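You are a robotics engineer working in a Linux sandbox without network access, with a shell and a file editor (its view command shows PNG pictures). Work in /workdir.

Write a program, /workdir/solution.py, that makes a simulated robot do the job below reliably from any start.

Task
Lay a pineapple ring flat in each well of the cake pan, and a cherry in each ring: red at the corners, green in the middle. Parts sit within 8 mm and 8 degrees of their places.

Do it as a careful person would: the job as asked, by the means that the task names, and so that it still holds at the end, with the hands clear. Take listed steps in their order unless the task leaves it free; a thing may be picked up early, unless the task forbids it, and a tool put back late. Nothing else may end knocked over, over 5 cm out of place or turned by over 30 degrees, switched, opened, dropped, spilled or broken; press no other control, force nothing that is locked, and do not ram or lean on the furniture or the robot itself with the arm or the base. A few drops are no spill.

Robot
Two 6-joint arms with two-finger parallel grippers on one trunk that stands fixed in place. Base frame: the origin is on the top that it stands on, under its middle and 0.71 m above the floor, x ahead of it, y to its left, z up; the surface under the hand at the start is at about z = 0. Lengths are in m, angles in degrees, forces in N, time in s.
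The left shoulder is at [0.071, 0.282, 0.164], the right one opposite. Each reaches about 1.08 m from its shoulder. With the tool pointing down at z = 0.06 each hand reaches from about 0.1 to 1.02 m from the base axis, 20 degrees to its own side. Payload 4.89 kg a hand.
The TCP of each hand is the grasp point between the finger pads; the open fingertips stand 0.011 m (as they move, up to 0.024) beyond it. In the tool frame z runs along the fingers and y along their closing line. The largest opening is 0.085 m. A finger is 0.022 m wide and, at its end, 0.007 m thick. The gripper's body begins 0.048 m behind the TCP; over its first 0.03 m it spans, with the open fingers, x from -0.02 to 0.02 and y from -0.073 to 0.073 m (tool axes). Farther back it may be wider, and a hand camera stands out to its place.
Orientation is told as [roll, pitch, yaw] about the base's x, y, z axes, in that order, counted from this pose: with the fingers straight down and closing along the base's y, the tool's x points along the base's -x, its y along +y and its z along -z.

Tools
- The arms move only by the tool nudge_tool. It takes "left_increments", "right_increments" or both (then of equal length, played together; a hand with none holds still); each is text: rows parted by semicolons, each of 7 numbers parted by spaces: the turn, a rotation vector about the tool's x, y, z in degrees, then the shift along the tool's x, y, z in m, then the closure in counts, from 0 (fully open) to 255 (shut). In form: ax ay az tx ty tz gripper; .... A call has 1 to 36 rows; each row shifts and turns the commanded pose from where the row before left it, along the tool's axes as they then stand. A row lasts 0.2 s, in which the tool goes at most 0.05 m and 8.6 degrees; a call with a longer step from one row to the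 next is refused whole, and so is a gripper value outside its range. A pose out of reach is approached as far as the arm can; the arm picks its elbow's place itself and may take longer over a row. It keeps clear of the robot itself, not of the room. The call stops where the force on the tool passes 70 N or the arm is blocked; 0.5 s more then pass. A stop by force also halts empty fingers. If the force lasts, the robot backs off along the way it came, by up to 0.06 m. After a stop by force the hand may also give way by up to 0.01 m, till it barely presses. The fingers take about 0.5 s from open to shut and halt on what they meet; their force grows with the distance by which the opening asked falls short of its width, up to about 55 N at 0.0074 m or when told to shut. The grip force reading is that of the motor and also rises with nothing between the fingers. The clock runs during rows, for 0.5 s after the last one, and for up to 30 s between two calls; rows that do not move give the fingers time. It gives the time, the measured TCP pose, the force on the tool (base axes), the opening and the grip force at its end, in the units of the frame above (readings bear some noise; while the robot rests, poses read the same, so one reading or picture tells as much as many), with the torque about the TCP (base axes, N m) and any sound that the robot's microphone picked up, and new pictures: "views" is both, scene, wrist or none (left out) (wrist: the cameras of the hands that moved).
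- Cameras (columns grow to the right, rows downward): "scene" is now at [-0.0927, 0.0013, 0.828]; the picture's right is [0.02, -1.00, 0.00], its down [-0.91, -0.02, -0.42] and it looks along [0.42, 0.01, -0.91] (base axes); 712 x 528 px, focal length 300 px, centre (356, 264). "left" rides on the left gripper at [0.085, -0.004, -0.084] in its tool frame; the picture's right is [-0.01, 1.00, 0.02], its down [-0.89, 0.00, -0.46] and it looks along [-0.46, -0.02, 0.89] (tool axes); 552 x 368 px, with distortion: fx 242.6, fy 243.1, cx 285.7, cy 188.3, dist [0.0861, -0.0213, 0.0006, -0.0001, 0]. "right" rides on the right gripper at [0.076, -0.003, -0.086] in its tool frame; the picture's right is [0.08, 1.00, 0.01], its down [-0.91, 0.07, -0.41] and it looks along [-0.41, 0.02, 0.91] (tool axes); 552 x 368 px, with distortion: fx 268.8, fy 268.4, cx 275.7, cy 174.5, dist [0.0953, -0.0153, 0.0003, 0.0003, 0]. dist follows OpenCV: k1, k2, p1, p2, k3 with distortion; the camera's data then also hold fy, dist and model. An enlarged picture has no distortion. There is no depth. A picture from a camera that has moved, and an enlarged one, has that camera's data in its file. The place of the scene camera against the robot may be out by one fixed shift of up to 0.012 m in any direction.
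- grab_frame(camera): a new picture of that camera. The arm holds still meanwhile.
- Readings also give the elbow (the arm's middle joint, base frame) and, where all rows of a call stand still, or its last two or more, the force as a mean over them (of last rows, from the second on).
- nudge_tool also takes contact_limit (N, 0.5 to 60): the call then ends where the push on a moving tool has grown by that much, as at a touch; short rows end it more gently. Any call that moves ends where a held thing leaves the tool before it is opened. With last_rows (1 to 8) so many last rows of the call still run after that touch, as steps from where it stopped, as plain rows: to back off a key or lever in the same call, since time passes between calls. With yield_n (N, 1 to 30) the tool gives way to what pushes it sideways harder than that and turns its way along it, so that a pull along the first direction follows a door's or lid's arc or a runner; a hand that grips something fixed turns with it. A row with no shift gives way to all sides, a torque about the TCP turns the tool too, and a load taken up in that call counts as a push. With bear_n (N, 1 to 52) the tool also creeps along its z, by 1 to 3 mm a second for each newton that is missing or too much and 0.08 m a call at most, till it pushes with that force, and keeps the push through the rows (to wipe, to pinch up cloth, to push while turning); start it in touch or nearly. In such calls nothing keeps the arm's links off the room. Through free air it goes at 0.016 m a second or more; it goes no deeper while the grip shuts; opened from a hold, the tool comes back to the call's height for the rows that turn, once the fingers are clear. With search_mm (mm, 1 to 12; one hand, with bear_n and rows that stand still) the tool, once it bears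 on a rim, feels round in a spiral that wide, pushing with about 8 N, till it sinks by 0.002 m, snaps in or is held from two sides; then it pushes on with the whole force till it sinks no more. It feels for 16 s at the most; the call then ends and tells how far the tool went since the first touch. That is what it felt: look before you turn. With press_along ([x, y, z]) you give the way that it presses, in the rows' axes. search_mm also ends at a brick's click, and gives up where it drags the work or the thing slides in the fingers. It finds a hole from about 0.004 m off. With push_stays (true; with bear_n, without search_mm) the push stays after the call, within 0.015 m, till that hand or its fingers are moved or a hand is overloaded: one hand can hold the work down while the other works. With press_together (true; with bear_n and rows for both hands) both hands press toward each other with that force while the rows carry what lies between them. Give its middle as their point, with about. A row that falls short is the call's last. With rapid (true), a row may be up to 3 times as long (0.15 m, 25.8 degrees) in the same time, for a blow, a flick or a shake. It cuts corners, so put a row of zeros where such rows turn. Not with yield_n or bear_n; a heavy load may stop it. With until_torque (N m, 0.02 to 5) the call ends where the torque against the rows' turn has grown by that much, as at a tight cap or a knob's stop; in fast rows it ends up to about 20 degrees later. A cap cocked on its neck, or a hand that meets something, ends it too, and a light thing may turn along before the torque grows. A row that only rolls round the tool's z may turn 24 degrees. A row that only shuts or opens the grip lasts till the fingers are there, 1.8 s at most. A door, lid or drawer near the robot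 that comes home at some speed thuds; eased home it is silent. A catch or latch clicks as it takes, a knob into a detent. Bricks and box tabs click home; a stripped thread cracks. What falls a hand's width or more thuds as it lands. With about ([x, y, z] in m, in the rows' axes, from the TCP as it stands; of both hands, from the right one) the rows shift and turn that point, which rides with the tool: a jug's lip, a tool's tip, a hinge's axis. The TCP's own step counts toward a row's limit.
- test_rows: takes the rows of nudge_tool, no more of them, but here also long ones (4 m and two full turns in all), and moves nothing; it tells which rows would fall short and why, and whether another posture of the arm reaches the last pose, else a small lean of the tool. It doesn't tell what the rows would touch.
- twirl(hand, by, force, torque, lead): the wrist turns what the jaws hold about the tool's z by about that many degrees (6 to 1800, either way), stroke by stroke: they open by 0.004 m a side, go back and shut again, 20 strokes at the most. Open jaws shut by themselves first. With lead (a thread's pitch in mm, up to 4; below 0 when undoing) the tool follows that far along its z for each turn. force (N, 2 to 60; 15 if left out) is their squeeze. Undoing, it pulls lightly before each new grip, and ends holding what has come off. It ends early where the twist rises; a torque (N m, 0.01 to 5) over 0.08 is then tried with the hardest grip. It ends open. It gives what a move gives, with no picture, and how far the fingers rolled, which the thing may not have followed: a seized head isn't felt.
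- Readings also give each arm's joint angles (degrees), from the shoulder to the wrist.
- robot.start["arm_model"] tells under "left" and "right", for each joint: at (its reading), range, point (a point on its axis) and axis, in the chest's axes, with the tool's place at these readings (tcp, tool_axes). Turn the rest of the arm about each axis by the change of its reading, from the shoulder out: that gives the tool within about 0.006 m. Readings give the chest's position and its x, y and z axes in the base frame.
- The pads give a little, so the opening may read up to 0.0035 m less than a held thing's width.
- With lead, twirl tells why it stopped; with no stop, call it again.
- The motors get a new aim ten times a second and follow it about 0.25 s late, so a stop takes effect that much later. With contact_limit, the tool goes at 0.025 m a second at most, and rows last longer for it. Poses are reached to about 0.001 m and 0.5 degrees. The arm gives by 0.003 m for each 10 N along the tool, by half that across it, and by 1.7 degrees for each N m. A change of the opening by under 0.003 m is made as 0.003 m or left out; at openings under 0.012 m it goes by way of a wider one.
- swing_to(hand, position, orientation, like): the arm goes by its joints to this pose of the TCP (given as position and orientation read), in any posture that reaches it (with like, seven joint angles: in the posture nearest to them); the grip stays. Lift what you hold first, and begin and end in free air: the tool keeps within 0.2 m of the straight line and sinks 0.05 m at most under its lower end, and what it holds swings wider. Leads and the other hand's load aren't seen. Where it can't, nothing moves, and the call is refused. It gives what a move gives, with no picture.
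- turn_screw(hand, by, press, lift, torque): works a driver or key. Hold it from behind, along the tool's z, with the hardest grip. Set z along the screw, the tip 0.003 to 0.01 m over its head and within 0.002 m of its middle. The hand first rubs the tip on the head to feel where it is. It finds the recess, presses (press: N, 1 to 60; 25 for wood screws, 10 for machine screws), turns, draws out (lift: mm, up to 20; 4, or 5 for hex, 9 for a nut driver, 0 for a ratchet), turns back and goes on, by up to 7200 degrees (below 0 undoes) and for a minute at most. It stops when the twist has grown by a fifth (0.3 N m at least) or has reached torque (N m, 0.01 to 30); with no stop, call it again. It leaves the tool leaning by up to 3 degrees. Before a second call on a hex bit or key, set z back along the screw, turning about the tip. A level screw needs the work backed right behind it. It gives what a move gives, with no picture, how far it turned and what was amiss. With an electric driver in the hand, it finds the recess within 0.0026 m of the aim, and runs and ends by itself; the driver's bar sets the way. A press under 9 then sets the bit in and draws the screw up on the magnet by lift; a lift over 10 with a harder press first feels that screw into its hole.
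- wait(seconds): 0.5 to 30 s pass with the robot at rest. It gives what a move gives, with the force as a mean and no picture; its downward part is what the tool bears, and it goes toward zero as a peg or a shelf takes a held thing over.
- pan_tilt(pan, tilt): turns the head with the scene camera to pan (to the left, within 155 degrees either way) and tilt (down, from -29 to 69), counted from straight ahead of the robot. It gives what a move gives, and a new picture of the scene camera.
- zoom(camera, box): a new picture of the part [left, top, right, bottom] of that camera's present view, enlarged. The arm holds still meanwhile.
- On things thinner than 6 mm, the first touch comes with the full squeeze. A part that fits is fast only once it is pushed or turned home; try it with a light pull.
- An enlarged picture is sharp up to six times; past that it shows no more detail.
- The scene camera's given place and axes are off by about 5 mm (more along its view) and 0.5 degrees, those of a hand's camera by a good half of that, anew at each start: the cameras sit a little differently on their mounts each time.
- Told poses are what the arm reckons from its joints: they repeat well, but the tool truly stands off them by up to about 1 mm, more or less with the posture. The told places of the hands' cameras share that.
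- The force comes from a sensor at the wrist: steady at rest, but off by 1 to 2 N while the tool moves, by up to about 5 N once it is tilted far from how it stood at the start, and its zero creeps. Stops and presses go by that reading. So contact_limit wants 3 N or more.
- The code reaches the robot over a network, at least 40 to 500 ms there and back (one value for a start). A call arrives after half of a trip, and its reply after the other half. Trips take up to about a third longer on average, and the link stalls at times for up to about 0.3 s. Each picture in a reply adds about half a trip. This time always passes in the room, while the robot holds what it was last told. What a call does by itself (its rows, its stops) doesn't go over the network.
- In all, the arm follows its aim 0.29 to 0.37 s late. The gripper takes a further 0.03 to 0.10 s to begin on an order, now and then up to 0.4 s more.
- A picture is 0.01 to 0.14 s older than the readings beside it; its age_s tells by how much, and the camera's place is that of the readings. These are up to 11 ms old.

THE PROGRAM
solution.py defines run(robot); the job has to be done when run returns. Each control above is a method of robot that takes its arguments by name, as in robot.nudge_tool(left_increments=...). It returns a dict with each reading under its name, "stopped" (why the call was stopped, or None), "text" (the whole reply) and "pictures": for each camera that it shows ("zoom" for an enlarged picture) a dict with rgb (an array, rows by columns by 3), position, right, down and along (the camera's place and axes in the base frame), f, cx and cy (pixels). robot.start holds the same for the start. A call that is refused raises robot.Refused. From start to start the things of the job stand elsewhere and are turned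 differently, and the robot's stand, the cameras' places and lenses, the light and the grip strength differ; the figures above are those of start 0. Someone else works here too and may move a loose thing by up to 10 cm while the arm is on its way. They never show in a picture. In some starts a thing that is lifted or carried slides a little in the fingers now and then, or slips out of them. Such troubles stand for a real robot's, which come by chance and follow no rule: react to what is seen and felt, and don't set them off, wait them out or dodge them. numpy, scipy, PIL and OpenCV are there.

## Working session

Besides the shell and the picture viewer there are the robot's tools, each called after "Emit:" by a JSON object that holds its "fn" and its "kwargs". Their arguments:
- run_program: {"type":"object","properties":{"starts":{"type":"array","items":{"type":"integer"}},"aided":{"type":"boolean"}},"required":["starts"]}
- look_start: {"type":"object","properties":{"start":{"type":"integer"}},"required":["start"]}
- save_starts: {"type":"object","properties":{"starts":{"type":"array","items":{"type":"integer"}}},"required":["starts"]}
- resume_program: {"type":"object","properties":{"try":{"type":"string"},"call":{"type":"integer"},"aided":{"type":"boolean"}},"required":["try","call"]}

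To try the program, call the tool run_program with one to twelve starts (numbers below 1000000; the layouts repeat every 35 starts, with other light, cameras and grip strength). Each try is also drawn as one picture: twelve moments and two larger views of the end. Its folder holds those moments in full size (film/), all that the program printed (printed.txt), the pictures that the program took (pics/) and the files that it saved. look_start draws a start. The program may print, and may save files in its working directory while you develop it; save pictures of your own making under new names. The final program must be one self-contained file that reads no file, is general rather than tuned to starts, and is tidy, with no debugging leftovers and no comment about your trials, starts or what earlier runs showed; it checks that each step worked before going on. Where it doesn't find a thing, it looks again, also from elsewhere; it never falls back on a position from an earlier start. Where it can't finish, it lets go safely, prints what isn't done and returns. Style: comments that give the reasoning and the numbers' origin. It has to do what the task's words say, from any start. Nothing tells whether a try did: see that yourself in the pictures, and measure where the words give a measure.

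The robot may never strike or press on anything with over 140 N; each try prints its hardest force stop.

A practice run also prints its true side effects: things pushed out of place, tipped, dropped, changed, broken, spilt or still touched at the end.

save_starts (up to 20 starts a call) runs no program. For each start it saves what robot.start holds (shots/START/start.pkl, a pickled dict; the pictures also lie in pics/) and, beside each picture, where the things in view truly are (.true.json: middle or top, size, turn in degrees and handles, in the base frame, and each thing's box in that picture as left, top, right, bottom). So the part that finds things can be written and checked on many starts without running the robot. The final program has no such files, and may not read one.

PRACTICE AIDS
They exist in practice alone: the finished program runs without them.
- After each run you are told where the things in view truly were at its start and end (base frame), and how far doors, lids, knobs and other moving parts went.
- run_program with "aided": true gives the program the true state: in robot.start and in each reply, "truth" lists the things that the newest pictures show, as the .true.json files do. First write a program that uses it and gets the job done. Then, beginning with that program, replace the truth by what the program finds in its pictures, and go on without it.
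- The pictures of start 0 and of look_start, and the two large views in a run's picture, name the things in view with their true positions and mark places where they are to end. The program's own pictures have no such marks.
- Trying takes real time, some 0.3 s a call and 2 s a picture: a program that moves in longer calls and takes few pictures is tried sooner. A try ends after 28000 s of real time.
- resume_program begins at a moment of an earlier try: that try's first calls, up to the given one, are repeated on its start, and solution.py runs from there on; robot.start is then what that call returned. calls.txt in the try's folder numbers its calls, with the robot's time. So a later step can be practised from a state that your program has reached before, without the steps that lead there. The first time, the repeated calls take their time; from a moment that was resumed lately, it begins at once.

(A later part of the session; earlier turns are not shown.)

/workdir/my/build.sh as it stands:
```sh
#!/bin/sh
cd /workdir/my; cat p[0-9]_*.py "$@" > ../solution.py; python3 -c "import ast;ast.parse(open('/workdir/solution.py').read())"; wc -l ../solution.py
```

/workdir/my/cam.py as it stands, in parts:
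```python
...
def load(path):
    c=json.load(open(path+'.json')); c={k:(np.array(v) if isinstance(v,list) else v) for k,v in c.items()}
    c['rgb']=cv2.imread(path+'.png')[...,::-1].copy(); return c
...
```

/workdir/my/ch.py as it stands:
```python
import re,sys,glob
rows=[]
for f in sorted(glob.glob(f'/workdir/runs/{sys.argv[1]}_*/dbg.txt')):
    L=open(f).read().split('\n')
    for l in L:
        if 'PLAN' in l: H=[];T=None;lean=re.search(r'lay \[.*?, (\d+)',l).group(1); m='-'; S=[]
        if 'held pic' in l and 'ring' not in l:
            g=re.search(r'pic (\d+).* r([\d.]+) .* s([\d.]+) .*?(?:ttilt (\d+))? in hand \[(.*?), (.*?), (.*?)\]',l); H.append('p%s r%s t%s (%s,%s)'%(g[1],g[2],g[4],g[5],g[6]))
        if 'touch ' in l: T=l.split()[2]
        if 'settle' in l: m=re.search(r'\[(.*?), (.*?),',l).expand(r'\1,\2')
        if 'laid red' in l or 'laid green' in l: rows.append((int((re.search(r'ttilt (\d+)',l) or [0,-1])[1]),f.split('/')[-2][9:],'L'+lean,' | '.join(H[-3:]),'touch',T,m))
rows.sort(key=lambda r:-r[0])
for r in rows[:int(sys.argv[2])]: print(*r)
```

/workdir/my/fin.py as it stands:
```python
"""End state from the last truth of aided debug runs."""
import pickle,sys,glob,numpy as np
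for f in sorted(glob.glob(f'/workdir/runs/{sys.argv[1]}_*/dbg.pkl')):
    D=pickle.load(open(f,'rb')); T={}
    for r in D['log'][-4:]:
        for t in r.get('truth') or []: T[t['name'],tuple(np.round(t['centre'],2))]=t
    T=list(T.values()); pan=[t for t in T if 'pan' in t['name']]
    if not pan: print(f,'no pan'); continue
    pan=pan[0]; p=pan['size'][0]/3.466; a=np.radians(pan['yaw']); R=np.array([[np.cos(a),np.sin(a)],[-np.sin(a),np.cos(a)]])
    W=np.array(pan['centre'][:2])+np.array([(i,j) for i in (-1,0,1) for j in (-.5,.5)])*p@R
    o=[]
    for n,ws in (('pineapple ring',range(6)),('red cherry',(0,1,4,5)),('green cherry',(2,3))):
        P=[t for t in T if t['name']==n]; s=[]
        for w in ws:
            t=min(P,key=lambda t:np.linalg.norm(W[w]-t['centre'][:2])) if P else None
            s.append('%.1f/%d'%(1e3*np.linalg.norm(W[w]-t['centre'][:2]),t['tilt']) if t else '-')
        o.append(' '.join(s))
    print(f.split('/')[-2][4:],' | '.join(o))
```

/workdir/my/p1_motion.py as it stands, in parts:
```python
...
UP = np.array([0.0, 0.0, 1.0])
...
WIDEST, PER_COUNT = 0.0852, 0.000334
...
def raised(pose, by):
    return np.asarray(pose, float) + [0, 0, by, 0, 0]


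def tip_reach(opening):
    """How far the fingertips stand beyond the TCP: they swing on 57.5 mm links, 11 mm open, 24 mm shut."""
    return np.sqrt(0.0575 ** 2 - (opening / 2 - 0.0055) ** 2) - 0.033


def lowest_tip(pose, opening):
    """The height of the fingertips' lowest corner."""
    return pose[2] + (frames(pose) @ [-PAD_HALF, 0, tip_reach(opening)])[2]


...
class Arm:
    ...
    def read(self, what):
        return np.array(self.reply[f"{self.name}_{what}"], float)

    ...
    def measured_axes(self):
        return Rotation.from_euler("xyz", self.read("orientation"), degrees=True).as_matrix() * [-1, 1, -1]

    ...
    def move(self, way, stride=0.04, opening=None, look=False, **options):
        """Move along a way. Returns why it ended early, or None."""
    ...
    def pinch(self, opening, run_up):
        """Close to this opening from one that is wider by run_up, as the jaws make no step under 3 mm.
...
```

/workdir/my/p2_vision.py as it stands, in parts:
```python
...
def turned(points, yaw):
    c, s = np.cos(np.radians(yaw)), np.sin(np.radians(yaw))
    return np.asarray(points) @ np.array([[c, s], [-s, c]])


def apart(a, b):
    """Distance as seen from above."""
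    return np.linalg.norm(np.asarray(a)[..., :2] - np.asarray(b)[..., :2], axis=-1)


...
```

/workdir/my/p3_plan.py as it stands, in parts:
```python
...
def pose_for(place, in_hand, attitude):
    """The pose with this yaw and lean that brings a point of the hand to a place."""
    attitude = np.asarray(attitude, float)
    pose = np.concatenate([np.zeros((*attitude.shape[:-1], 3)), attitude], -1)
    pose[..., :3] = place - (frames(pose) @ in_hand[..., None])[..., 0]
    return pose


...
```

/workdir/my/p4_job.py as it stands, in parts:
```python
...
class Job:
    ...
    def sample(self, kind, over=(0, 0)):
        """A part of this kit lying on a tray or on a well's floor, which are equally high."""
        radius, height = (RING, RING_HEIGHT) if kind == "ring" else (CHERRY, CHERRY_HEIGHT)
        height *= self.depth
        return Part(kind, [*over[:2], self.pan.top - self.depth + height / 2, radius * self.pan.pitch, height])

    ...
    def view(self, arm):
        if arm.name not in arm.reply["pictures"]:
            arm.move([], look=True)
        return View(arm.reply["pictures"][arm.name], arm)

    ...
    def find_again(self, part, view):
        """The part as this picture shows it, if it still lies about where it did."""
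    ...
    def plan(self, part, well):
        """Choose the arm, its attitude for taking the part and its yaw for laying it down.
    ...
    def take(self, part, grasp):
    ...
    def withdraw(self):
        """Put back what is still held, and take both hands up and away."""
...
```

View /workdir/my/a.png

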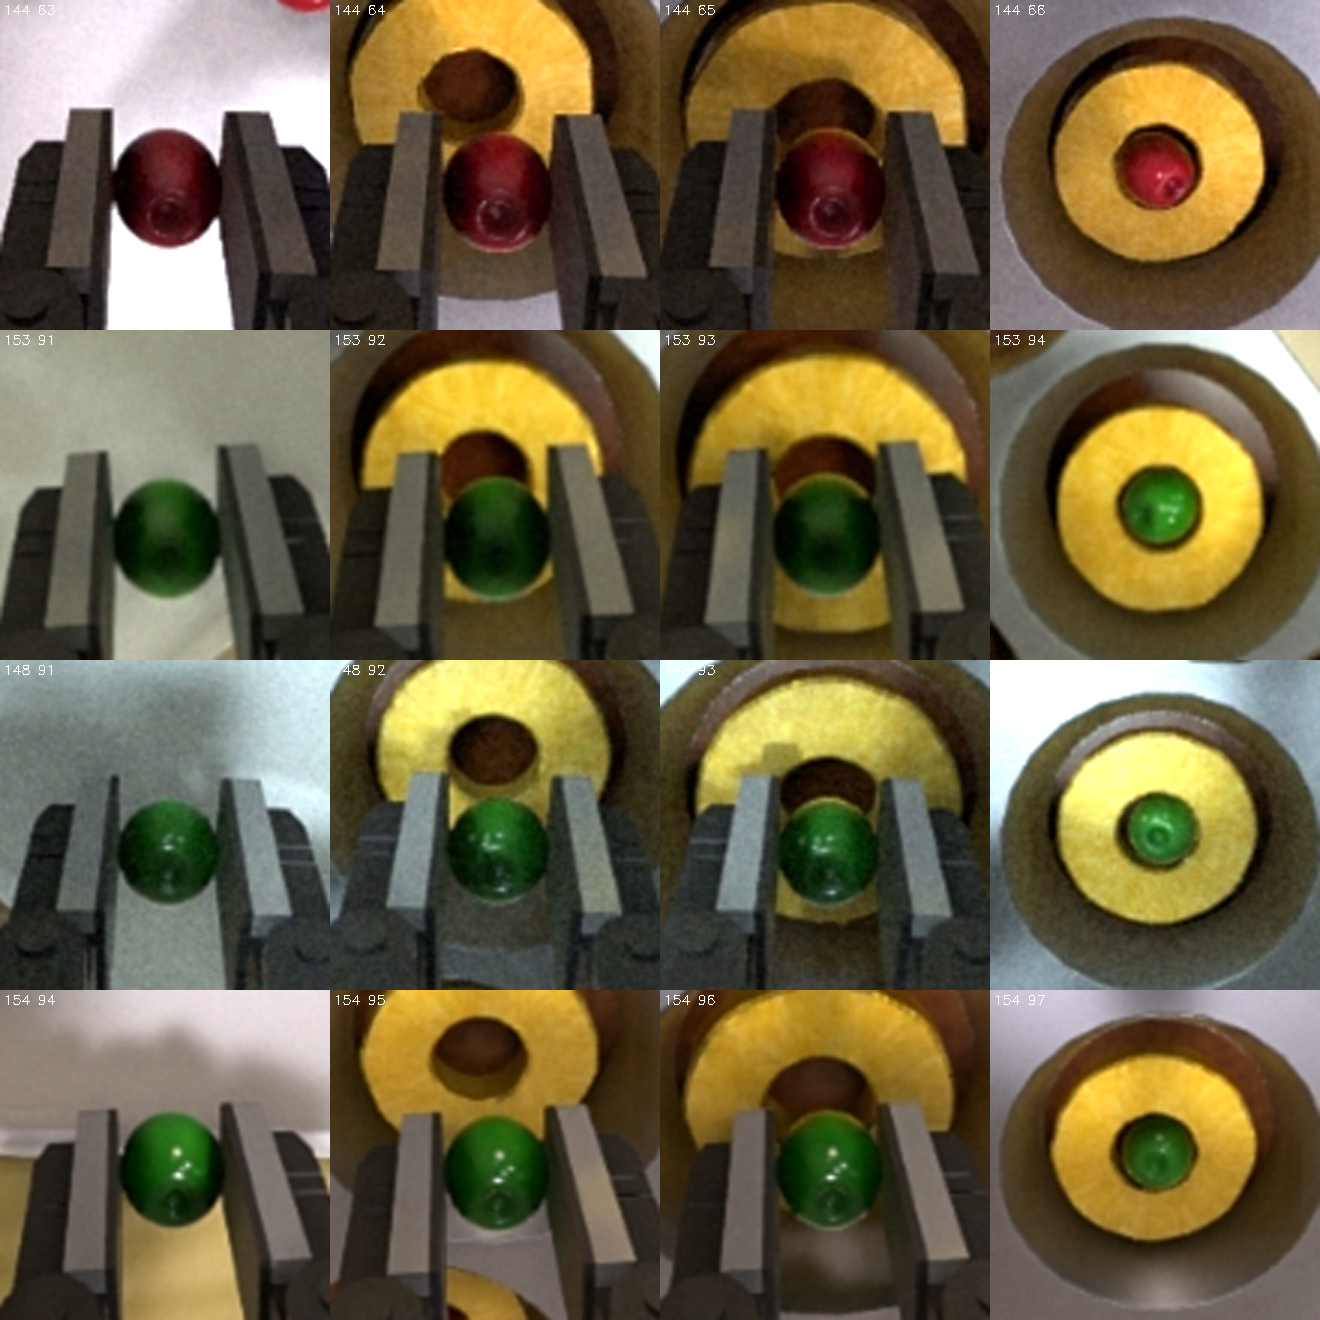

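```bash
cd /workdir/my
cat > zz_exp.py <<'E'


def run(robot):
    job=Job(robot); out=open('exp.txt','w'); rng=np.random.default_rng(int(robot.start['left_position'][0]*1e4))
    def survey():
        for _ in range(3):
            try: job.survey(); return
            except Trouble: job.withdraw()
    survey(); n=0; done=[]
    def truth(arm,p):
        T=[t for t in arm.reply.get('truth') or [] if 'cherry' in t['name']]
        return min(T,key=lambda t:np.linalg.norm(p-t['centre'])) if T else None
    for _ in range(8):
        C=[p for p in job.parts if not p.is_ring and all(apart(p.place,d)>.012 for d in done)]
        if not C or n>=60: break
        part=max(C,key=lambda p:p.place[0]); done.append(part.place)
        try:
            g=job.plan(part,2); job.take(part,g)
        except Trouble as e:
            job.withdraw(); survey(); continue
        arm=g.arm; pose=job.load.origin.copy(); job.load=None; att=pose[3:]; w=arm.opening; b=part.height/4
        try:
          for k in range(20):
            h=rng.choice([.010,.005]); d=rng.choice([.004,.014]); n+=1
            arm.move([raised(pose,h)],stride=.012)
            F=float(arm.read('grasp_force')); before=arm.read('position')+arm.measured_axes()@g.in_hand
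            arm.move([],opening=arm.opening+d)
            arm.move([raised(pose,.025)],stride=.012,look=True)
            t=truth(arm,before)
            seen=job.find_again(job.sample(part.kind,t['centre'] if t else before),job.view(arm)); done.append(seen.place)
            print(n,k,'h',h,'d',d,'b %.4f'%b,'lean',att[1],'F',F,'tilt',t and t['tilt'],'moved',*np.round(turned((seen.place-before)[:2],-att[0])*1e3,1),file=out,flush=True)
            if not t or t['tilt']>2 or k==19 or n>=60: break
            b=rng.choice([part.height/4,.0015])
            pose=pose_for(seen.place,g.in_hand+UP*(part.height/4-b),att)
            arm.move([pose],stride=.012)
            for o in np.arange(w+2*PER_COUNT,w-.002,-PER_COUNT):
                if arm.pinch(o,.0095)>.65: break
        except Trouble as e: print('trouble',e,file=out,flush=True)
        arm.move([raised(arm.pose,.04)])
E
./build.sh zz_exp.py
```

```text
1316 ../solution.py
```

Emit:
{"fn": "run_program", "kwargs": {"starts": [144,153,148,154,4,13], "aided": true}}

```text
start 144: the program ran to its end; ended at 832 s after 358 calls; force stops 0; side effects: cake cherry0 broken; cake cherry4 broken; picture: runs/020_start144/film.png
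truly, at the start (base frame, m): grey cake pan middle [0.281, 0.029, 0.012], turned -93.0 degrees; pineapple ring middle [0.199, 0.371, 0.006], turned 86.0 degrees; pineapple ring middle [0.192, 0.285, 0.006], turned 133.0 degrees; pineapple ring middle [0.283, 0.364, 0.006], turned 180.0 degrees; pineapple ring middle [0.276, 0.278, 0.006], turned -133.0 degrees; pineapple ring middle [0.367, 0.358, 0.006], turned -86.0 degrees; pineapple ring middle [0.36, 0.272, 0.006], turned -39.0 degrees; red cherry middle [0.281, -0.329, 0.009], turned -60.0 degrees; green cherry middle [0.221, -0.3, 0.009], turned -66.0 degrees; red cherry middle [0.358, -0.279, 0.009], turned -53.0 degrees; red cherry middle [0.245, -0.346, 0.009], turned -29.0 degrees; green cherry middle [0.263, -0.295, 0.009], turned 63.0 degrees; red cherry middle [0.343, -0.358, 0.009], turned 5.0 degrees; cake leaflet middle [0.542, -0.083, 0.12], turned -92.0 degrees; small steel tray middle [0.294, -0.317, 0.0], turned -81.0 degrees; large steel tray middle [0.279, 0.321, 0.0], turned -94.0 degrees
truly, at the end (base frame, m): grey cake pan middle [0.281, 0.029, 0.012], turned -93.0 degrees; pineapple ring middle [0.199, 0.371, 0.006], turned 86.0 degrees; pineapple ring middle [0.192, 0.285, 0.006], turned 133.0 degrees; pineapple ring middle [0.283, 0.364, 0.006], turned 180.0 degrees; pineapple ring middle [0.276, 0.278, 0.006], turned -133.0 degrees; pineapple ring middle [0.367, 0.358, 0.006], turned -86.0 degrees; pineapple ring middle [0.36, 0.272, 0.006], turned -39.0 degrees; red cherry middle [0.253, -0.342, 0.007], turned 53.0 degrees; red cherry middle [0.345, -0.309, 0.009], turned 84.0 degrees; red cherry middle [0.226, -0.372, 0.009], turned -24.0 degrees; red cherry middle [0.337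, -0.387, 0.009], turned 66.0 degrees; small steel tray middle [0.273, -0.34, 0.0], turned -76.0 degrees; cake leaflet middle [0.542, -0.083, 0.12], turned -92.0 degrees

start 153: the program ran to its end; ended at 499 s after 244 calls; force stops 0; side effects: none; picture: runs/020_start153/film.png
truly, at the start (base frame, m): grey cake pan middle [0.313, -0.146, 0.011], turned -101.0 degrees; pineapple ring middle [0.303, 0.282, 0.006], turned 83.0 degrees; pineapple ring middle [0.293, 0.197, 0.006], turned 130.0 degrees; pineapple ring middle [0.389, 0.272, 0.006], turned 177.0 degrees; pineapple ring middle [0.379, 0.187, 0.006], turned -136.0 degrees; pineapple ring middle [0.475, 0.262, 0.006], turned -89.0 degrees; pineapple ring middle [0.465, 0.177, 0.006], turned -42.0 degrees; green cherry middle [0.305, -0.392, 0.009], turned -53.0 degrees; red cherry middle [0.279, -0.418, 0.009], turned 157.0 degrees; red cherry middle [0.329, -0.414, 0.009], turned 114.0 degrees; green cherry middle [0.244, -0.373, 0.009], turned 42.0 degrees; red cherry middle [0.232, -0.412, 0.009], turned 54.0 degrees; cake leaflet middle [0.593, -0.151, 0.123], turned -93.0 degrees; lid middle [0.666, 0.169, 0.085], turned -19.0 degrees; spice jar middle [0.666, 0.169, 0.043], turned -19.0 degrees; large steel tray middle [0.384, 0.229, -0.001], turned -97.0 degrees
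truly, at the end (base frame, m): grey cake pan middle [0.384, -0.2, 0.011], turned -101.0 degrees; pineapple ring middle [0.303, 0.282, 0.006], turned 83.0 degrees; pineapple ring middle [0.293, 0.197, 0.006], turned 130.0 degrees; pineapple ring middle [0.389, 0.272, 0.006], turned 177.0 degrees; pineapple ring middle [0.379, 0.187, 0.006], turned -136.0 degrees; pineapple ring middle [0.475, 0.262, 0.006], turned -89.0 degrees; pineapple ring middle [0.465, 0.177, 0.006], turned -42.0 degrees; red cherry middle [0.207, -0.385, 0.008], turned 54.0 degrees; green cherry middle [0.301, -0.396, 0.009], turned -65.0 degrees; red cherry middle [0.264, -0.416, 0.009], turned 82.0 degrees; red cherry middle [0.334, -0.417, 0.009], turned 128.0 degrees; green cherry middle [0.229, -0.372, 0.008], turned 76.0 degrees; red cherry middle [0.228, -0.408, 0.009], turned 54.0 degrees; small steel tray middle [0.263, -0.397, -0.001], turned -96.0 degrees; spice jar middle [0.33, -0.565, 0.043], turned -103.0 degrees; cake leaflet middle [0.593, -0.151, 0.123], turned -93.0 degrees
truly, parts that move: microwave start button slides from 0 (shut) to 2 (open) mm: -0 at the start, -0 to -0 on the way, -0 at the end; microwave stop button slides from 0 (shut) to 2 (open) mm: -0 at the start, -0 to -0 on the way, -0 at the end

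start 148: the program ran to its end; ended at 735 s after 339 calls; force stops 0; side effects: none; picture: runs/020_start148/film.png
truly, at the start (base frame, m): grey cake pan middle [0.271, -0.123, 0.008], turned -98.0 degrees; pineapple ring middle [0.216, 0.276, 0.003], turned 68.0 degrees; pineapple ring middle [0.181, 0.192, 0.003], turned 115.0 degrees; pineapple ring middle [0.295, 0.243, 0.003], turned 162.0 degrees; pineapple ring middle [0.26, 0.159, 0.003], turned -151.0 degrees; pineapple ring middle [0.374, 0.21, 0.003], turned -104.0 degrees; pineapple ring middle [0.339, 0.127, 0.003], turned -57.0 degrees; red cherry middle [0.286, -0.39, 0.006], turned -110.0 degrees; green cherry middle [0.318, -0.453, 0.006], turned -170.0 degrees; red cherry middle [0.282, -0.444, 0.006], turned 19.0 degrees; red cherry middle [0.332, -0.394, 0.006], turned -33.0 degrees; green cherry middle [0.366, -0.471, 0.006], turned -58.0 degrees; red cherry middle [0.39, -0.416, 0.006], turned -31.0 degrees; lid middle [0.517, -0.493, 0.082], turned -81.0 degrees; cake leaflet middle [0.523, -0.053, 0.112], turned -95.0 degrees; spice jar middle [0.517, -0.493, 0.04], turned -81.0 degrees
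truly, at the end (base frame, m): grey cake pan middle [0.271, -0.123, 0.008], turned -98.0 degrees; pineapple ring middle [0.216, 0.276, 0.003], turned 68.0 degrees; pineapple ring middle [0.181, 0.192, 0.003], turned 115.0 degrees; pineapple ring middle [0.295, 0.243, 0.003], turned 162.0 degrees; pineapple ring middle [0.26, 0.159, 0.003], turned -151.0 degrees; pineapple ring middle [0.374, 0.21, 0.003], turned -104.0 degrees; pineapple ring middle [0.339, 0.127, 0.003], turned -57.0 degrees; red cherry middle [0.282, -0.4, 0.007], turned -88.0 degrees; green cherry middle [0.313, -0.482, 0.006], turned 156.0 degrees; red cherry middle [0.293, -0.456, 0.006], turned 16.0 degrees; red cherry middle [0.328, -0.41, 0.007], turned 30.0 degrees; green cherry middle [0.36, -0.496, 0.007], turned -69.0 degrees; red cherry middle [0.391, -0.427, 0.007], turned -45.0 degrees; small steel tray middle [0.331, -0.461, -0.003], turned -110.0 degrees; lid middle [0.517, -0.493, 0.082], turned -81.0 degrees; spice jar middle [0.517, -0.493, 0.04], turned -81.0 degrees
truly, parts that move: microwave start button slides from 0 (shut) to 2 (open) mm: -0 at the start, -0 to -0 on the way, -0 at the end; microwave stop button slides from 0 (shut) to 2 (open) mm: -0 at the start, -0 to -0 on the way, -0 at the end

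start 154: the program ran to its end; ended at 1133 s after 529 calls; force stops 0; side effects: none; picture: runs/020_start154/film.png
truly, at the start (base frame, m): grey cake pan middle [0.29, -0.014, 0.012], turned 151.0 degrees; pineapple ring middle [0.185, 0.292, 0.007], turned 94.0 degrees; pineapple ring middle [0.192, 0.207, 0.007], turned 141.0 degrees; pineapple ring middle [0.274, 0.298, 0.007], turned -172.0 degrees; pineapple ring middle [0.281, 0.214, 0.007], turned -125.0 degrees; pineapple ring middle [0.364, 0.304, 0.007], turned -78.0 degrees; pineapple ring middle [0.37, 0.221, 0.007], turned -31.0 degrees; red cherry middle [0.342, -0.313, 0.009], turned -114.0 degrees; green cherry middle [0.282, -0.27, 0.009], turned -110.0 degrees; red cherry middle [0.294, -0.313, 0.009], turned 92.0 degrees; red cherry middle [0.397, -0.317, 0.009], turned 123.0 degrees; green cherry middle [0.384, -0.347, 0.009], turned 137.0 degrees; red cherry middle [0.355, -0.259, 0.009], turned 73.0 degrees; lid middle [0.555, -0.391, 0.085], turned 26.0 degrees; cake leaflet middle [0.584, -0.045, 0.127], turned -89.0 degrees; spice jar middle [0.555, -0.391, 0.043], turned 26.0 degrees
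truly, at the end (base frame, m): grey cake pan middle [0.29, -0.014, 0.012], turned 151.0 degrees; pineapple ring middle [0.185, 0.292, 0.007], turned 94.0 degrees; pineapple ring middle [0.192, 0.207, 0.007], turned 141.0 degrees; pineapple ring middle [0.274, 0.298, 0.007], turned -172.0 degrees; pineapple ring middle [0.281, 0.214, 0.007], turned -125.0 degrees; pineapple ring middle [0.364, 0.304, 0.007], turned -78.0 degrees; pineapple ring middle [0.37, 0.221, 0.007], turned -31.0 degrees; red cherry middle [0.349, -0.324, 0.009], turned -90.0 degrees; green cherry middle [0.288, -0.28, 0.009], turned -111.0 degrees; red cherry middle [0.3, -0.323, 0.009], turned 92.0 degrees; red cherry middle [0.419, -0.343, 0.01], turned -119.0 degrees; green cherry middle [0.391, -0.359, 0.009], turned 143.0 degrees; red cherry middle [0.356, -0.252, 0.009], turned 77.0 degrees; small steel tray middle [0.349, -0.317, 0.0], turned -109.0 degrees; lid middle [0.236, -0.466, 0.09], turned -42.0 degrees; tea tin middle [0.236, -0.466, 0.046], turned -42.0 degrees

start 4: the program ran to its end; ended at 781 s after 363 calls; force stops 0; side effects: none; picture: runs/020_start4/film.png
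truly, at the start (base frame, m): grey cake pan middle [0.281, 0.029, 0.012], turned -93.0 degrees; pineapple ring middle [0.199, 0.371, 0.006], turned 86.0 degrees; pineapple ring middle [0.192, 0.285, 0.006], turned 133.0 degrees; pineapple ring middle [0.283, 0.364, 0.006], turned 180.0 degrees; pineapple ring middle [0.276, 0.278, 0.006], turned -133.0 degrees; pineapple ring middle [0.367, 0.358, 0.006], turned -86.0 degrees; pineapple ring middle [0.36, 0.272, 0.006], turned -39.0 degrees; red cherry middle [0.281, -0.329, 0.009], turned -60.0 degrees; green cherry middle [0.221, -0.3, 0.009], turned -66.0 degrees; red cherry middle [0.358, -0.279, 0.009], turned -53.0 degrees; red cherry middle [0.245, -0.346, 0.009], turned -29.0 degrees; green cherry middle [0.263, -0.295, 0.009], turned 63.0 degrees; red cherry middle [0.343, -0.358, 0.009], turned 5.0 degrees; cake leaflet middle [0.542, -0.083, 0.12], turned -92.0 degrees; large steel tray middle [0.279, 0.321, 0.0], turned -94.0 degrees; small steel tray middle [0.294, -0.317, 0.0], turned -81.0 degrees
truly, at the end (base frame, m): grey cake pan middle [0.281, 0.029, 0.012], turned -93.0 degrees; pineapple ring middle [0.199, 0.371, 0.006], turned 86.0 degrees; pineapple ring middle [0.192, 0.285, 0.006], turned 133.0 degrees; pineapple ring middle [0.283, 0.364, 0.006], turned 180.0 degrees; pineapple ring middle [0.276, 0.278, 0.006], turned -133.0 degrees; pineapple ring middle [0.367, 0.358, 0.006], turned -86.0 degrees; pineapple ring middle [0.36, 0.272, 0.006], turned -39.0 degrees; red cherry middle [0.278, -0.324, 0.009], turned -68.0 degrees; green cherry middle [0.226, -0.298, 0.009], turned -101.0 degrees; red cherry middle [0.247, -0.343, 0.01], turned -17.0 degrees; green cherry middle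 [0.25, -0.296, 0.009], turned 102.0 degrees; red cherry middle [0.329, -0.261, 0.009], turned -93.0 degrees; small steel tray middle [0.297, -0.318, 0.0], turned -81.0 degrees; cake leaflet middle [0.542, -0.083, 0.12], turned -92.0 degrees

start 13: the program ran to its end; ended at 640 s after 297 calls; force stops 0; side effects: none; picture: runs/020_start13/film.png
truly, at the start (base frame, m): grey cake pan middle [0.313, -0.146, 0.011], turned -101.0 degrees; pineapple ring middle [0.303, 0.282, 0.006], turned 83.0 degrees; pineapple ring middle [0.293, 0.197, 0.006], turned 130.0 degrees; pineapple ring middle [0.389, 0.272, 0.006], turned 177.0 degrees; pineapple ring middle [0.379, 0.187, 0.006], turned -136.0 degrees; pineapple ring middle [0.475, 0.262, 0.006], turned -89.0 degrees; pineapple ring middle [0.465, 0.177, 0.006], turned -42.0 degrees; green cherry middle [0.305, -0.392, 0.009], turned -53.0 degrees; red cherry middle [0.279, -0.418, 0.009], turned 157.0 degrees; red cherry middle [0.329, -0.414, 0.009], turned 114.0 degrees; green cherry middle [0.244, -0.373, 0.009], turned 42.0 degrees; red cherry middle [0.232, -0.412, 0.009], turned 54.0 degrees; lid middle [0.33, -0.565, 0.085], turned -103.0 degrees; cake leaflet middle [0.593, -0.151, 0.123], turned -93.0 degrees; lid middle [0.666, 0.169, 0.085], turned -19.0 degrees; spice jar middle [0.33, -0.565, 0.043], turned -103.0 degrees
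truly, at the end (base frame, m): grey cake pan middle [0.313, -0.146, 0.011], turned -101.0 degrees; pineapple ring middle [0.303, 0.282, 0.006], turned 83.0 degrees; pineapple ring middle [0.293, 0.197, 0.006], turned 130.0 degrees; pineapple ring middle [0.389, 0.272, 0.006], turned 177.0 degrees; pineapple ring middle [0.379, 0.187, 0.006], turned -136.0 degrees; pineapple ring middle [0.475, 0.262, 0.006], turned -89.0 degrees; pineapple ring middle [0.465, 0.177, 0.006], turned -42.0 degrees; red cherry middle [0.196, -0.375, 0.009], turned 64.0 degrees; green cherry middle [0.298, -0.404, 0.009], turned -10.0 degrees; red cherry middle [0.281, -0.422, 0.009], turned 168.0 degrees; red cherry middle [0.331, -0.411, 0.009], turned 129.0 degrees; red cherry middle [0.23, -0.406, 0.009], turned 55.0 degrees; small steel tray middle [0.26, -0.39, -0.001], turned -95.0 degrees; spice jar middle [0.33, -0.565, 0.043], turned -103.0 degrees; cake leaflet middle [0.593, -0.151, 0.123], turned -93.0 degrees
truly, parts that move: microwave start button slides from 0 (shut) to 2 (open) mm: -0 at the start, -0 to -0 on the way, -0 at the end
```

```bash
cd /workdir/my; cat > ex.py <<'E'
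import glob,collections,sys,numpy as np
G=collections.defaultdict(list)
for f in glob.glob(f'/workdir/runs/{sys.argv[1]}_*/exp.txt'):
    for l in open(f):
        w=l.split()
        if w[0]=='trouble' or w[13]=='None': continue
        G[w[3],w[5],float(w[7])>.003].append((int(w[13]),float(w[15]),float(w[16])))
for k in sorted(G):
    a=np.array(G[k]); print(k,len(a),'tilted',a[a[:,0]>2,0].astype(int).tolist(),'|y| med %.1f p90 %.1f'%tuple(np.percentile(abs(a[:,2]),[50,90])),'|x| %.1f %.1f'%tuple(np.percentile(abs(a[:,1]),[50,90])))
E
python3 ex.py 020; head -30 ../runs/020_start144/exp.txt
```

```text
('0.005', '0.004', False) 19 tilted [106, 34] |y| med 0.3 p90 1.0 |x| 0.5 1.8
('0.005', '0.004', True) 29 tilted [] |y| med 0.3 p90 0.9 |x| 0.4 1.1
('0.005', '0.014', False) 26 tilted [32, 70, 69] |y| med 0.3 p90 3.3 |x| 0.4 3.6
('0.005', '0.014', True) 33 tilted [32, 87, 70, 90, 34, 69, 69] |y| med 0.2 p90 5.5 |x| 0.6 5.1
('0.01', '0.004', False) 26 tilted [104, 34, 180] |y| med 0.2 p90 3.8 |x| 0.5 2.8
('0.01', '0.004', True) 29 tilted [32, 104, 87, 35, 69, 87, 180] |y| med 0.3 p90 4.1 |x| 0.6 5.4
('0.01', '0.014', False) 22 tilted [106, 89, 68] |y| med 0.2 p90 5.4 |x| 0.5 0.6
('0.01', '0.014', True) 28 tilted [106, 104, 104, 70, 104, 70] |y| med 0.3 p90 9.1 |x| 0.6 5.2
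1 0 h 0.01 d 0.004 b 0.0048 lean 0.0 F 1.2 tilt 0 moved 0.6 0.0
2 1 h 0.005 d 0.004 b 0.0048 lean 0.0 F 0.5 tilt 0 moved -0.1 -0.2
3 2 h 0.005 d 0.014 b 0.0015 lean 0.0 F 0.2 tilt 0 moved -0.1 -0.1
4 3 h 0.01 d 0.004 b 0.0015 lean 0.0 F 0.7 tilt 0 moved -0.5 -0.3
5 4 h 0.005 d 0.004 b 0.0048 lean 0.0 F 0.6 tilt 0 moved -0.3 -0.5
6 5 h 0.005 d 0.004 b 0.0048 lean 0.0 F 1.1 tilt 0 moved 0.2 -0.3
7 6 h 0.01 d 0.004 b 0.0015 lean 0.0 F 0.8 tilt 0 moved -0.0 -0.2
8 7 h 0.005 d 0.014 b 0.0015 lean 0.0 F 0.7 tilt 0 moved 0.2 -0.2
9 8 h 0.01 d 0.004 b 0.0015 lean 0.0 F 0.6 tilt 0 moved 0.7 -0.0
10 9 h 0.005 d 0.014 b 0.0048 lean 0.0 F 1.4 tilt 0 moved 0.2 0.4
11 10 h 0.005 d 0.014 b 0.0048 lean 0.0 F 1.7 tilt 0 moved 0.5 0.0
12 11 h 0.01 d 0.014 b 0.0048 lean 0.0 F 1.2 tilt 0 moved 0.8 0.0
13 12 h 0.01 d 0.014 b 0.0015 lean 0.0 F 1.1 tilt 0 moved 0.3 0.1
14 13 h 0.005 d 0.004 b 0.0048 lean 0.0 F 1.6 tilt 0 moved 0.4 0.1
15 14 h 0.005 d 0.014 b 0.0048 lean 0.0 F 1.6 tilt 0 moved 0.5 0.1
16 15 h 0.005 d 0.014 b 0.0048 lean 0.0 F 0.9 tilt 70 moved 10.4 -6.0
17 0 h 0.005 d 0.014 b 0.0048 lean 10.0 F 1.0 tilt 0 moved 0.8 -0.2
18 1 h 0.005 d 0.014 b 0.0048 lean 10.0 F 0.4 tilt 0 moved 0.9 0.1
19 2 h 0.01 d 0.014 b 0.0048 lean 10.0 F 1.0 tilt 0 moved 0.6 -0.0
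20 3 h 0.005 d 0.004 b 0.0015 lean 10.0 F 1.3 tilt 0 moved -0.5 -0.1
21 4 h 0.005 d 0.014 b 0.0015 lean 10.0 F 0.5 tilt 0 moved -0.7 -0.0
22 5 h 0.01 d 0.014 b 0.0048 lean 10.0 F 1.1 tilt 104 moved -3.0 -16.6
23 0 h 0.01 d 0.014 b 0.0048 lean 10.0 F 0.6 tilt 0 moved -0.3 -0.1
24 1 h 0.005 d 0.004 b 0.0015 lean 10.0 F 1.3 tilt 0 moved -0.4 0.0
25 2 h 0.005 d 0.014 b 0.0015 lean 10.0 F 1.6 tilt 70 moved 6.3 8.1
26 0 h 0.005 d 0.014 b 0.0048 lean 10.0 F 1.8 tilt 0 moved -0.0 -0.1
27 1 h 0.005 d 0.014 b 0.0015 lean 10.0 F 6.7 tilt 0 moved -6.8 0.3
28 2 h 0.005 d 0.014 b 0.0048 lean 10.0 F 6.2 tilt 0 moved -8.3 -0.2
29 3 h 0.01 d 0.004 b 0.0048 lean 10.0 F 2.4 tilt 0 moved -0.4 0.5
30 4 h 0.01 d 0.014 b 0.0048 lean 10.0 F 3.2 tilt 0 moved -1.4 -0.8
```

```bash
cd /workdir/my
cat > zz_exp.py <<'E'


def run(robot):
    job=Job(robot); out=open('exp.txt','w'); rng=np.random.default_rng(int(robot.start['left_position'][0]*1e4))
    def survey():
        for _ in range(3):
            try: job.survey(); return
            except Trouble: job.withdraw()
    survey(); n=0; done=[]
    def truth(arm,p):
        T=[t for t in arm.reply.get('truth') or [] if 'cherry' in t['name']]
        return min(T,key=lambda t:np.linalg.norm(p-t['centre'])) if T else None
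    for _ in range(8):
        C=[p for p in job.parts if not p.is_ring and all(apart(p.place,d)>.012 for d in done)]
        if not C or n>=44: break
        part=max(C,key=lambda p:p.place[0]); done.append(part.place)
        try:
            g=job.plan(part,2); job.take(part,g)
        except Trouble as e:
            job.withdraw(); survey(); continue
        arm=g.arm; pose=job.load.origin.copy(); job.load=None; att=pose[3:]
        arm.move([pose],stride=.012); arm.move([],opening=arm.opening+.004); arm.move([raised(pose,.025)],stride=.012,look=True)
        try:
          seen=job.find_again(job.sample(part.kind,part.place),job.view(arm)); H=seen.height; R=job.sample('red').radius
          for k in range(12):
            t=rng.choice([.5,.58,.64,.70]); n+=1; least=rng.choice([.65,1.3])
            inh=np.array([g.in_hand[0],0,tip_reach(2*R)+(t-.5)*H/np.cos(np.radians(att[1]))*np.cos(np.radians(att[1]))**2])
            pose=pose_for(seen.place,inh,att)
            arm.move([pose],stride=.008,opening=2*R+.01)
            for o in np.arange(2*R+.0005,1.6*R-.001,-PER_COUNT):
                F0=arm.pinch(o,.0095)
                if F0>least: break
            z0=arm.read('position')[2]; tt=t+(z0-pose[2])/H; pose[2]=arm.pose[2]; Fs=[F0]
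            for way in ([raised(pose,.004)],[pose+[.02,0,.008,0,0],raised(pose,.008)],[raised(pose,.009)]*1+[raised(pose,.008)]):
                st=arm.move(way,stride=.012); Fs.append(float(arm.read('grasp_force')))
            robot.wait(seconds=6)
            h=max(.685*H-(lowest_tip(np.r_[pose[:2],z0,att],arm.opening)-seen.foot),0)
            arm.move([raised(pose,h)],stride=.004,look=True); Fs.append(float(arm.read('grasp_force')))
            before=arm.read('position')+arm.measured_axes()@inh; t0=truth(arm,before); hh=arm.read('position')[2]-z0
            arm.move([],opening=arm.opening+.004)
            arm.move([raised(pose,.025)],stride=.012,look=True)
            t1=truth(arm,before)
            print(n,k,'t %.2f %.2f'%(t,tt),'lean',att[1],'w %.1f'%((o-2*R)*1e3),'drop %.1f'%(hh*1e3),'tilt',t0 and t0['tilt'],t1 and t1['tilt'],'least',least,'F',*Fs,file=out,flush=True)
            seen=job.find_again(job.sample(part.kind,t1['centre'] if t1 else before),job.view(arm)); done.append(seen.place)
            if not t1 or t1['tilt']>2 or n>=44: break
        except Trouble as e: print('trouble',e,file=out,flush=True)
        arm.move([raised(arm.pose,.04)])
E
./build.sh zz_exp.py
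```

```text
1324 ../solution.py
```

Emit:
{"fn": "run_program", "kwargs": {"starts": [4,13,148,154,150,70], "aided": true}}

```text
start 4: the program ran to its end; ended at 1696 s after 726 calls; force stops 0; side effects: none; picture: runs/021_start4/film.png
truly, at the start (base frame, m): grey cake pan middle [0.281, 0.029, 0.012], turned -93.0 degrees; pineapple ring middle [0.199, 0.371, 0.006], turned 86.0 degrees; pineapple ring middle [0.192, 0.285, 0.006], turned 133.0 degrees; pineapple ring middle [0.283, 0.364, 0.006], turned 180.0 degrees; pineapple ring middle [0.276, 0.278, 0.006], turned -133.0 degrees; pineapple ring middle [0.367, 0.358, 0.006], turned -86.0 degrees; pineapple ring middle [0.36, 0.272, 0.006], turned -39.0 degrees; red cherry middle [0.281, -0.329, 0.009], turned -60.0 degrees; green cherry middle [0.221, -0.3, 0.009], turned -66.0 degrees; red cherry middle [0.358, -0.279, 0.009], turned -53.0 degrees; red cherry middle [0.245, -0.346, 0.009], turned -29.0 degrees; green cherry middle [0.263, -0.295, 0.009], turned 63.0 degrees; red cherry middle [0.343, -0.358, 0.009], turned 5.0 degrees; cake leaflet middle [0.542, -0.083, 0.12], turned -92.0 degrees; large steel tray middle [0.279, 0.321, 0.0], turned -94.0 degrees; small steel tray middle [0.294, -0.317, 0.0], turned -81.0 degrees
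truly, at the end (base frame, m): grey cake pan middle [0.281, 0.029, 0.012], turned -93.0 degrees; pineapple ring middle [0.199, 0.371, 0.006], turned 86.0 degrees; pineapple ring middle [0.192, 0.285, 0.006], turned 133.0 degrees; pineapple ring middle [0.283, 0.364, 0.006], turned 180.0 degrees; pineapple ring middle [0.276, 0.278, 0.006], turned -133.0 degrees; pineapple ring middle [0.367, 0.358, 0.006], turned -86.0 degrees; pineapple ring middle [0.36, 0.272, 0.006], turned -39.0 degrees; red cherry middle [0.282, -0.329, 0.01], turned -76.0 degrees; green cherry middle [0.223, -0.302, 0.009], turned -66.0 degrees; red cherry middle [0.362, -0.288, 0.009], turned -49.0 degrees; red cherry middle [0.251, -0.35, 0.009], turned -21.0 degrees; green cherry middle [0.258, -0.306, 0.009], turned 110.0 degrees; red cherry middle [0.348, -0.359, 0.009], turned 8.0 degrees; small steel tray middle [0.298, -0.321, 0.0], turned -80.0 degrees; cake leaflet middle [0.542, -0.083, 0.12], turned -92.0 degrees

start 13: the program ran to its end; ended at 1176 s after 517 calls; force stops 0; side effects: none; picture: runs/021_start13/film.png
truly, at the start (base frame, m): grey cake pan middle [0.313, -0.146, 0.011], turned -101.0 degrees; pineapple ring middle [0.303, 0.282, 0.006], turned 83.0 degrees; pineapple ring middle [0.293, 0.197, 0.006], turned 130.0 degrees; pineapple ring middle [0.389, 0.272, 0.006], turned 177.0 degrees; pineapple ring middle [0.379, 0.187, 0.006], turned -136.0 degrees; pineapple ring middle [0.475, 0.262, 0.006], turned -89.0 degrees; pineapple ring middle [0.465, 0.177, 0.006], turned -42.0 degrees; green cherry middle [0.305, -0.392, 0.009], turned -53.0 degrees; red cherry middle [0.279, -0.418, 0.009], turned 157.0 degrees; red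 cherry middle [0.329, -0.414, 0.009], turned 114.0 degrees; green cherry middle [0.244, -0.373, 0.009], turned 42.0 degrees; red cherry middle [0.232, -0.412, 0.009], turned 54.0 degrees; lid middle [0.33, -0.565, 0.085], turned -103.0 degrees; cake leaflet middle [0.593, -0.151, 0.123], turned -93.0 degrees; lid middle [0.666, 0.169, 0.085], turned -19.0 degrees; spice jar middle [0.33, -0.565, 0.043], turned -103.0 degrees
truly, at the end (base frame, m): grey cake pan middle [0.313, -0.146, 0.011], turned -101.0 degrees; pineapple ring middle [0.303, 0.282, 0.006], turned 83.0 degrees; pineapple ring middle [0.293, 0.197, 0.006], turned 130.0 degrees; pineapple ring middle [0.389, 0.272, 0.006], turned 177.0 degrees; pineapple ring middle [0.379, 0.187, 0.006], turned -136.0 degrees; pineapple ring middle [0.475, 0.262, 0.006], turned -89.0 degrees; pineapple ring middle [0.465, 0.177, 0.006], turned -42.0 degrees; red cherry middle [0.19, -0.369, 0.009], turned 72.0 degrees; green cherry middle [0.298, -0.381, 0.009], turned -46.0 degrees; red cherry middle [0.278, -0.413, 0.009], turned 156.0 degrees; red cherry middle [0.329, -0.409, 0.009], turned 122.0 degrees; green cherry middle [0.24, -0.362, 0.009], turned 36.0 degrees; red cherry middle [0.237, -0.392, 0.009], turned -76.0 degrees; cake leaflet middle [0.593, -0.151, 0.123], turned -93.0 degrees; small steel tray middle [0.258, -0.392, -0.001], turned -96.0 degrees; large steel tray middle [0.384, 0.229, -0.001], turned -97.0 degrees
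truly, parts that move: microwave start button slides from 0 (shut) to 2 (open) mm: -0 at the start, -0 to -0 on the way, -0 at the end

start 148: the program ran to its end; ended at 2206 s after 967 calls; force stops 0; side effects: none; picture: runs/021_start148/film.png
truly, at the start (base frame, m): grey cake pan middle [0.271, -0.123, 0.008], turned -98.0 degrees; pineapple ring middle [0.216, 0.276, 0.003], turned 68.0 degrees; pineapple ring middle [0.181, 0.192, 0.003], turned 115.0 degrees; pineapple ring middle [0.295, 0.243, 0.003], turned 162.0 degrees; pineapple ring middle [0.26, 0.159, 0.003], turned -151.0 degrees; pineapple ring middle [0.374, 0.21, 0.003], turned -104.0 degrees; pineapple ring middle [0.339, 0.127, 0.003], turned -57.0 degrees; red cherry middle [0.286, -0.39, 0.006], turned -110.0 degrees; green cherry middle [0.318, -0.453, 0.006], turned -170.0 degrees; red cherry middle [0.282, -0.444, 0.006], turned 19.0 degrees; red cherry middle [0.332, -0.394, 0.006], turned -33.0 degrees; green cherry middle [0.366, -0.471, 0.006], turned -58.0 degrees; red cherry middle [0.39, -0.416, 0.006], turned -31.0 degrees; lid middle [0.517, -0.493, 0.082], turned -81.0 degrees; cake leaflet middle [0.523, -0.053, 0.112], turned -95.0 degrees; spice jar middle [0.517, -0.493, 0.04], turned -81.0 degrees
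truly, at the end (base frame, m): grey cake pan middle [0.271, -0.123, 0.008], turned -98.0 degrees; pineapple ring middle [0.216, 0.276, 0.003], turned 68.0 degrees; pineapple ring middle [0.181, 0.192, 0.003], turned 115.0 degrees; pineapple ring middle [0.295, 0.243, 0.003], turned 162.0 degrees; pineapple ring middle [0.26, 0.159, 0.003], turned -151.0 degrees; pineapple ring middle [0.374, 0.21, 0.003], turned -104.0 degrees; pineapple ring middle [0.339, 0.127, 0.003], turned -57.0 degrees; red cherry middle [0.264, -0.402, 0.006], turned -109.0 degrees; green cherry middle [0.32, -0.45, 0.007], turned -167.0 degrees; red cherry middle [0.285, -0.439, 0.006], turned 20.0 degrees; red cherry middle [0.327, -0.385, 0.006], turned -26.0 degrees; green cherry middle [0.37, -0.463, 0.006], turned -71.0 degrees; red cherry middle [0.394, -0.41, 0.006], turned -36.0 degrees; small steel tray middle [0.322, -0.439, -0.003], turned -106.0 degrees; lid middle [0.517, -0.493, 0.082], turned -81.0 degrees; spice jar middle [0.517, -0.493, 0.04], turned -81.0 degrees
truly, parts that move: microwave start button slides from 0 (shut) to 2 (open) mm: -0 at the start, -0 to -0 on the way, -0 at the end

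start 154: the program ran to its end; ended at 2044 s after 837 calls; force stops 0; side effects: none; picture: runs/021_start154/film.png
truly, at the start (base frame, m): grey cake pan middle [0.29, -0.014, 0.012], turned 151.0 degrees; pineapple ring middle [0.185, 0.292, 0.007], turned 94.0 degrees; pineapple ring middle [0.192, 0.207, 0.007], turned 141.0 degrees; pineapple ring middle [0.274, 0.298, 0.007], turned -172.0 degrees; pineapple ring middle [0.281, 0.214, 0.007], turned -125.0 degrees; pineapple ring middle [0.364, 0.304, 0.007], turned -78.0 degrees; pineapple ring middle [0.37, 0.221, 0.007], turned -31.0 degrees; red cherry middle [0.342, -0.313, 0.009], turned -114.0 degrees; green cherry middle [0.282, -0.27, 0.009], turned -110.0 degrees; red cherry middle [0.294, -0.313, 0.009], turned 92.0 degrees; red cherry middle [0.397, -0.317, 0.009], turned 123.0 degrees; green cherry middle [0.384, -0.347, 0.009], turned 137.0 degrees; red cherry middle [0.355, -0.259, 0.009], turned 73.0 degrees; lid middle [0.555, -0.391, 0.085], turned 26.0 degrees; cake leaflet middle [0.584, -0.045, 0.127], turned -89.0 degrees; spice jar middle [0.555, -0.391, 0.043], turned 26.0 degrees
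truly, at the end (base frame, m): grey cake pan middle [0.29, -0.014, 0.012], turned 151.0 degrees; pineapple ring middle [0.185, 0.292, 0.007], turned 94.0 degrees; pineapple ring middle [0.192, 0.207, 0.007], turned 141.0 degrees; pineapple ring middle [0.274, 0.298, 0.007], turned -172.0 degrees; pineapple ring middle [0.281, 0.214, 0.007], turned -125.0 degrees; pineapple ring middle [0.364, 0.304, 0.007], turned -78.0 degrees; pineapple ring middle [0.37, 0.221, 0.007], turned -31.0 degrees; red cherry middle [0.348, -0.312, 0.01], turned -109.0 degrees; green cherry middle [0.282, -0.27, 0.009], turned -111.0 degrees; red cherry middle [0.308, -0.311, 0.009], turned 93.0 degrees; red cherry middle [0.397, -0.31, 0.009], turned 138.0 degrees; green cherry middle [0.384, -0.339, 0.009], turned 144.0 degrees; red cherry middle [0.357, -0.258, 0.009], turned 72.0 degrees; small steel tray middle [0.342, -0.308, 0.0], turned -109.0 degrees; lid middle [0.236, -0.466, 0.09], turned -42.0 degrees; tea tin middle [0.236, -0.466, 0.046], turned -42.0 degrees

start 150: the program ran to its end; ended at 1841 s after 839 calls; force stops 0; side effects: none; picture: runs/021_start150/film.png
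truly, at the start (base frame, m): grey cake pan middle [0.348, -0.052, 0.014], turned -73.0 degrees; pineapple ring middle [0.235, 0.335, 0.008], turned 95.0 degrees; pineapple ring middle [0.244, 0.231, 0.008], turned 142.0 degrees; pineapple ring middle [0.336, 0.345, 0.008], turned -171.0 degrees; pineapple ring middle [0.345, 0.24, 0.008], turned -124.0 degrees; pineapple ring middle [0.437, 0.353, 0.008], turned -77.0 degrees; pineapple ring middle [0.446, 0.249, 0.008], turned -30.0 degrees; red cherry middle [0.361, -0.296, 0.012], turned 68.0 degrees; green cherry middle [0.456, -0.377, 0.012], turned -2.0 degrees; red cherry middle [0.376, -0.359, 0.012], turned -11.0 degrees; red cherry middle [0.514, -0.289, 0.012], turned 7.0 degrees; green cherry middle [0.488, -0.36, 0.012], turned 21.0 degrees; red cherry middle [0.432, -0.295, 0.012], turned 1.0 degrees; lid middle [0.612, -0.45, 0.095], turned -139.0 degrees; cake leaflet middle [0.663, -0.025, 0.126], turned -82.0 degrees; spice jar middle [0.612, -0.45, 0.049], turned -139.0 degrees
truly, at the end (base frame, m): grey cake pan middle [0.348, -0.052, 0.014], turned -73.0 degrees; pineapple ring middle [0.235, 0.335, 0.008], turned 95.0 degrees; pineapple ring middle [0.244, 0.231, 0.008], turned 142.0 degrees; pineapple ring middle [0.336, 0.345, 0.008], turned -171.0 degrees; pineapple ring middle [0.345, 0.24, 0.008], turned -124.0 degrees; pineapple ring middle [0.437, 0.353, 0.008], turned -77.0 degrees; pineapple ring middle [0.446, 0.249, 0.008], turned -30.0 degrees; red cherry middle [0.362, -0.296, 0.012], turned 68.0 degrees; green cherry middle [0.459, -0.373, 0.012], turned 3.0 degrees; red cherry middle [0.377, -0.359, 0.012], turned -11.0 degrees; red cherry middle [0.518, -0.29, 0.012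], turned 0.0 degrees; red cherry middle [0.433, -0.293, 0.012], turned -3.0 degrees; small steel tray middle [0.438, -0.344, 0.001], turned -83.0 degrees; tumbler middle [0.5, -0.523, 0.045], turned -4.0 degrees; cake leaflet middle [0.663, -0.025, 0.126], turned -82.0 degrees

start 70: the program ran to its end; ended at 1648 s after 769 calls; force stops 0; side effects: none; picture: runs/021_start70/film.png
truly, at the start (base frame, m): grey cake pan middle [0.281, 0.027, 0.016], turned -83.0 degrees; pineapple ring middle [0.216, 0.424, 0.01], turned 95.0 degrees; pineapple ring middle [0.224, 0.33, 0.01], turned 142.0 degrees; pineapple ring middle [0.3, 0.431, 0.01], turned -171.0 degrees; pineapple ring middle [0.308, 0.338, 0.01], turned -124.0 degrees; pineapple ring middle [0.383, 0.439, 0.01], turned -77.0 degrees; pineapple ring middle [0.392, 0.345, 0.01], turned -30.0 degrees; red cherry middle [0.284, -0.345, 0.013], turned -78.0 degrees; green cherry middle [0.239, -0.212, 0.013], turned -114.0 degrees; red cherry middle [0.28, -0.245, 0.013], turned -29.0 degrees; red cherry middle [0.323, -0.251, 0.013], turned 83.0 degrees; green cherry middle [0.208, -0.28, 0.013], turned 21.0 degrees; red cherry middle [0.234, -0.307, 0.013], turned -95.0 degrees; cake leaflet middle [0.568, -0.074, 0.124], turned -92.0 degrees; lid middle [0.542, 0.289, 0.1], turned 101.0 degrees; lid middle [0.534, 0.532, 0.1], turned -94.0 degrees
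truly, at the end (base frame, m): grey cake pan middle [0.281, 0.027, 0.016], turned -83.0 degrees; pineapple ring middle [0.216, 0.424, 0.01], turned 95.0 degrees; pineapple ring middle [0.224, 0.33, 0.01], turned 142.0 degrees; pineapple ring middle [0.3, 0.431, 0.01], turned -171.0 degrees; pineapple ring middle [0.308, 0.338, 0.01], turned -124.0 degrees; pineapple ring middle [0.383, 0.439, 0.01], turned -77.0 degrees; pineapple ring middle [0.392, 0.345, 0.01], turned -30.0 degrees; red cherry middle [0.284, -0.344, 0.014], turned -45.0 degrees; green cherry middle [0.237, -0.211, 0.013], turned -105.0 degrees; red cherry middle [0.278, -0.246, 0.013], turned -18.0 degrees; red cherry middle [0.333, -0.266, 0.014], turned -40.0 degrees; green cherry middle [0.211, -0.268, 0.014], turned 7.0 degrees; red cherry middle [0.234, -0.308, 0.013], turned -94.0 degrees; small steel tray middle [0.268, -0.273, 0.003], turned -115.0 degrees; lid middle [0.477, -0.431, 0.1], turned 96.0 degrees; tea tin middle [0.477, -0.431, 0.052], turned 96.0 degrees
```

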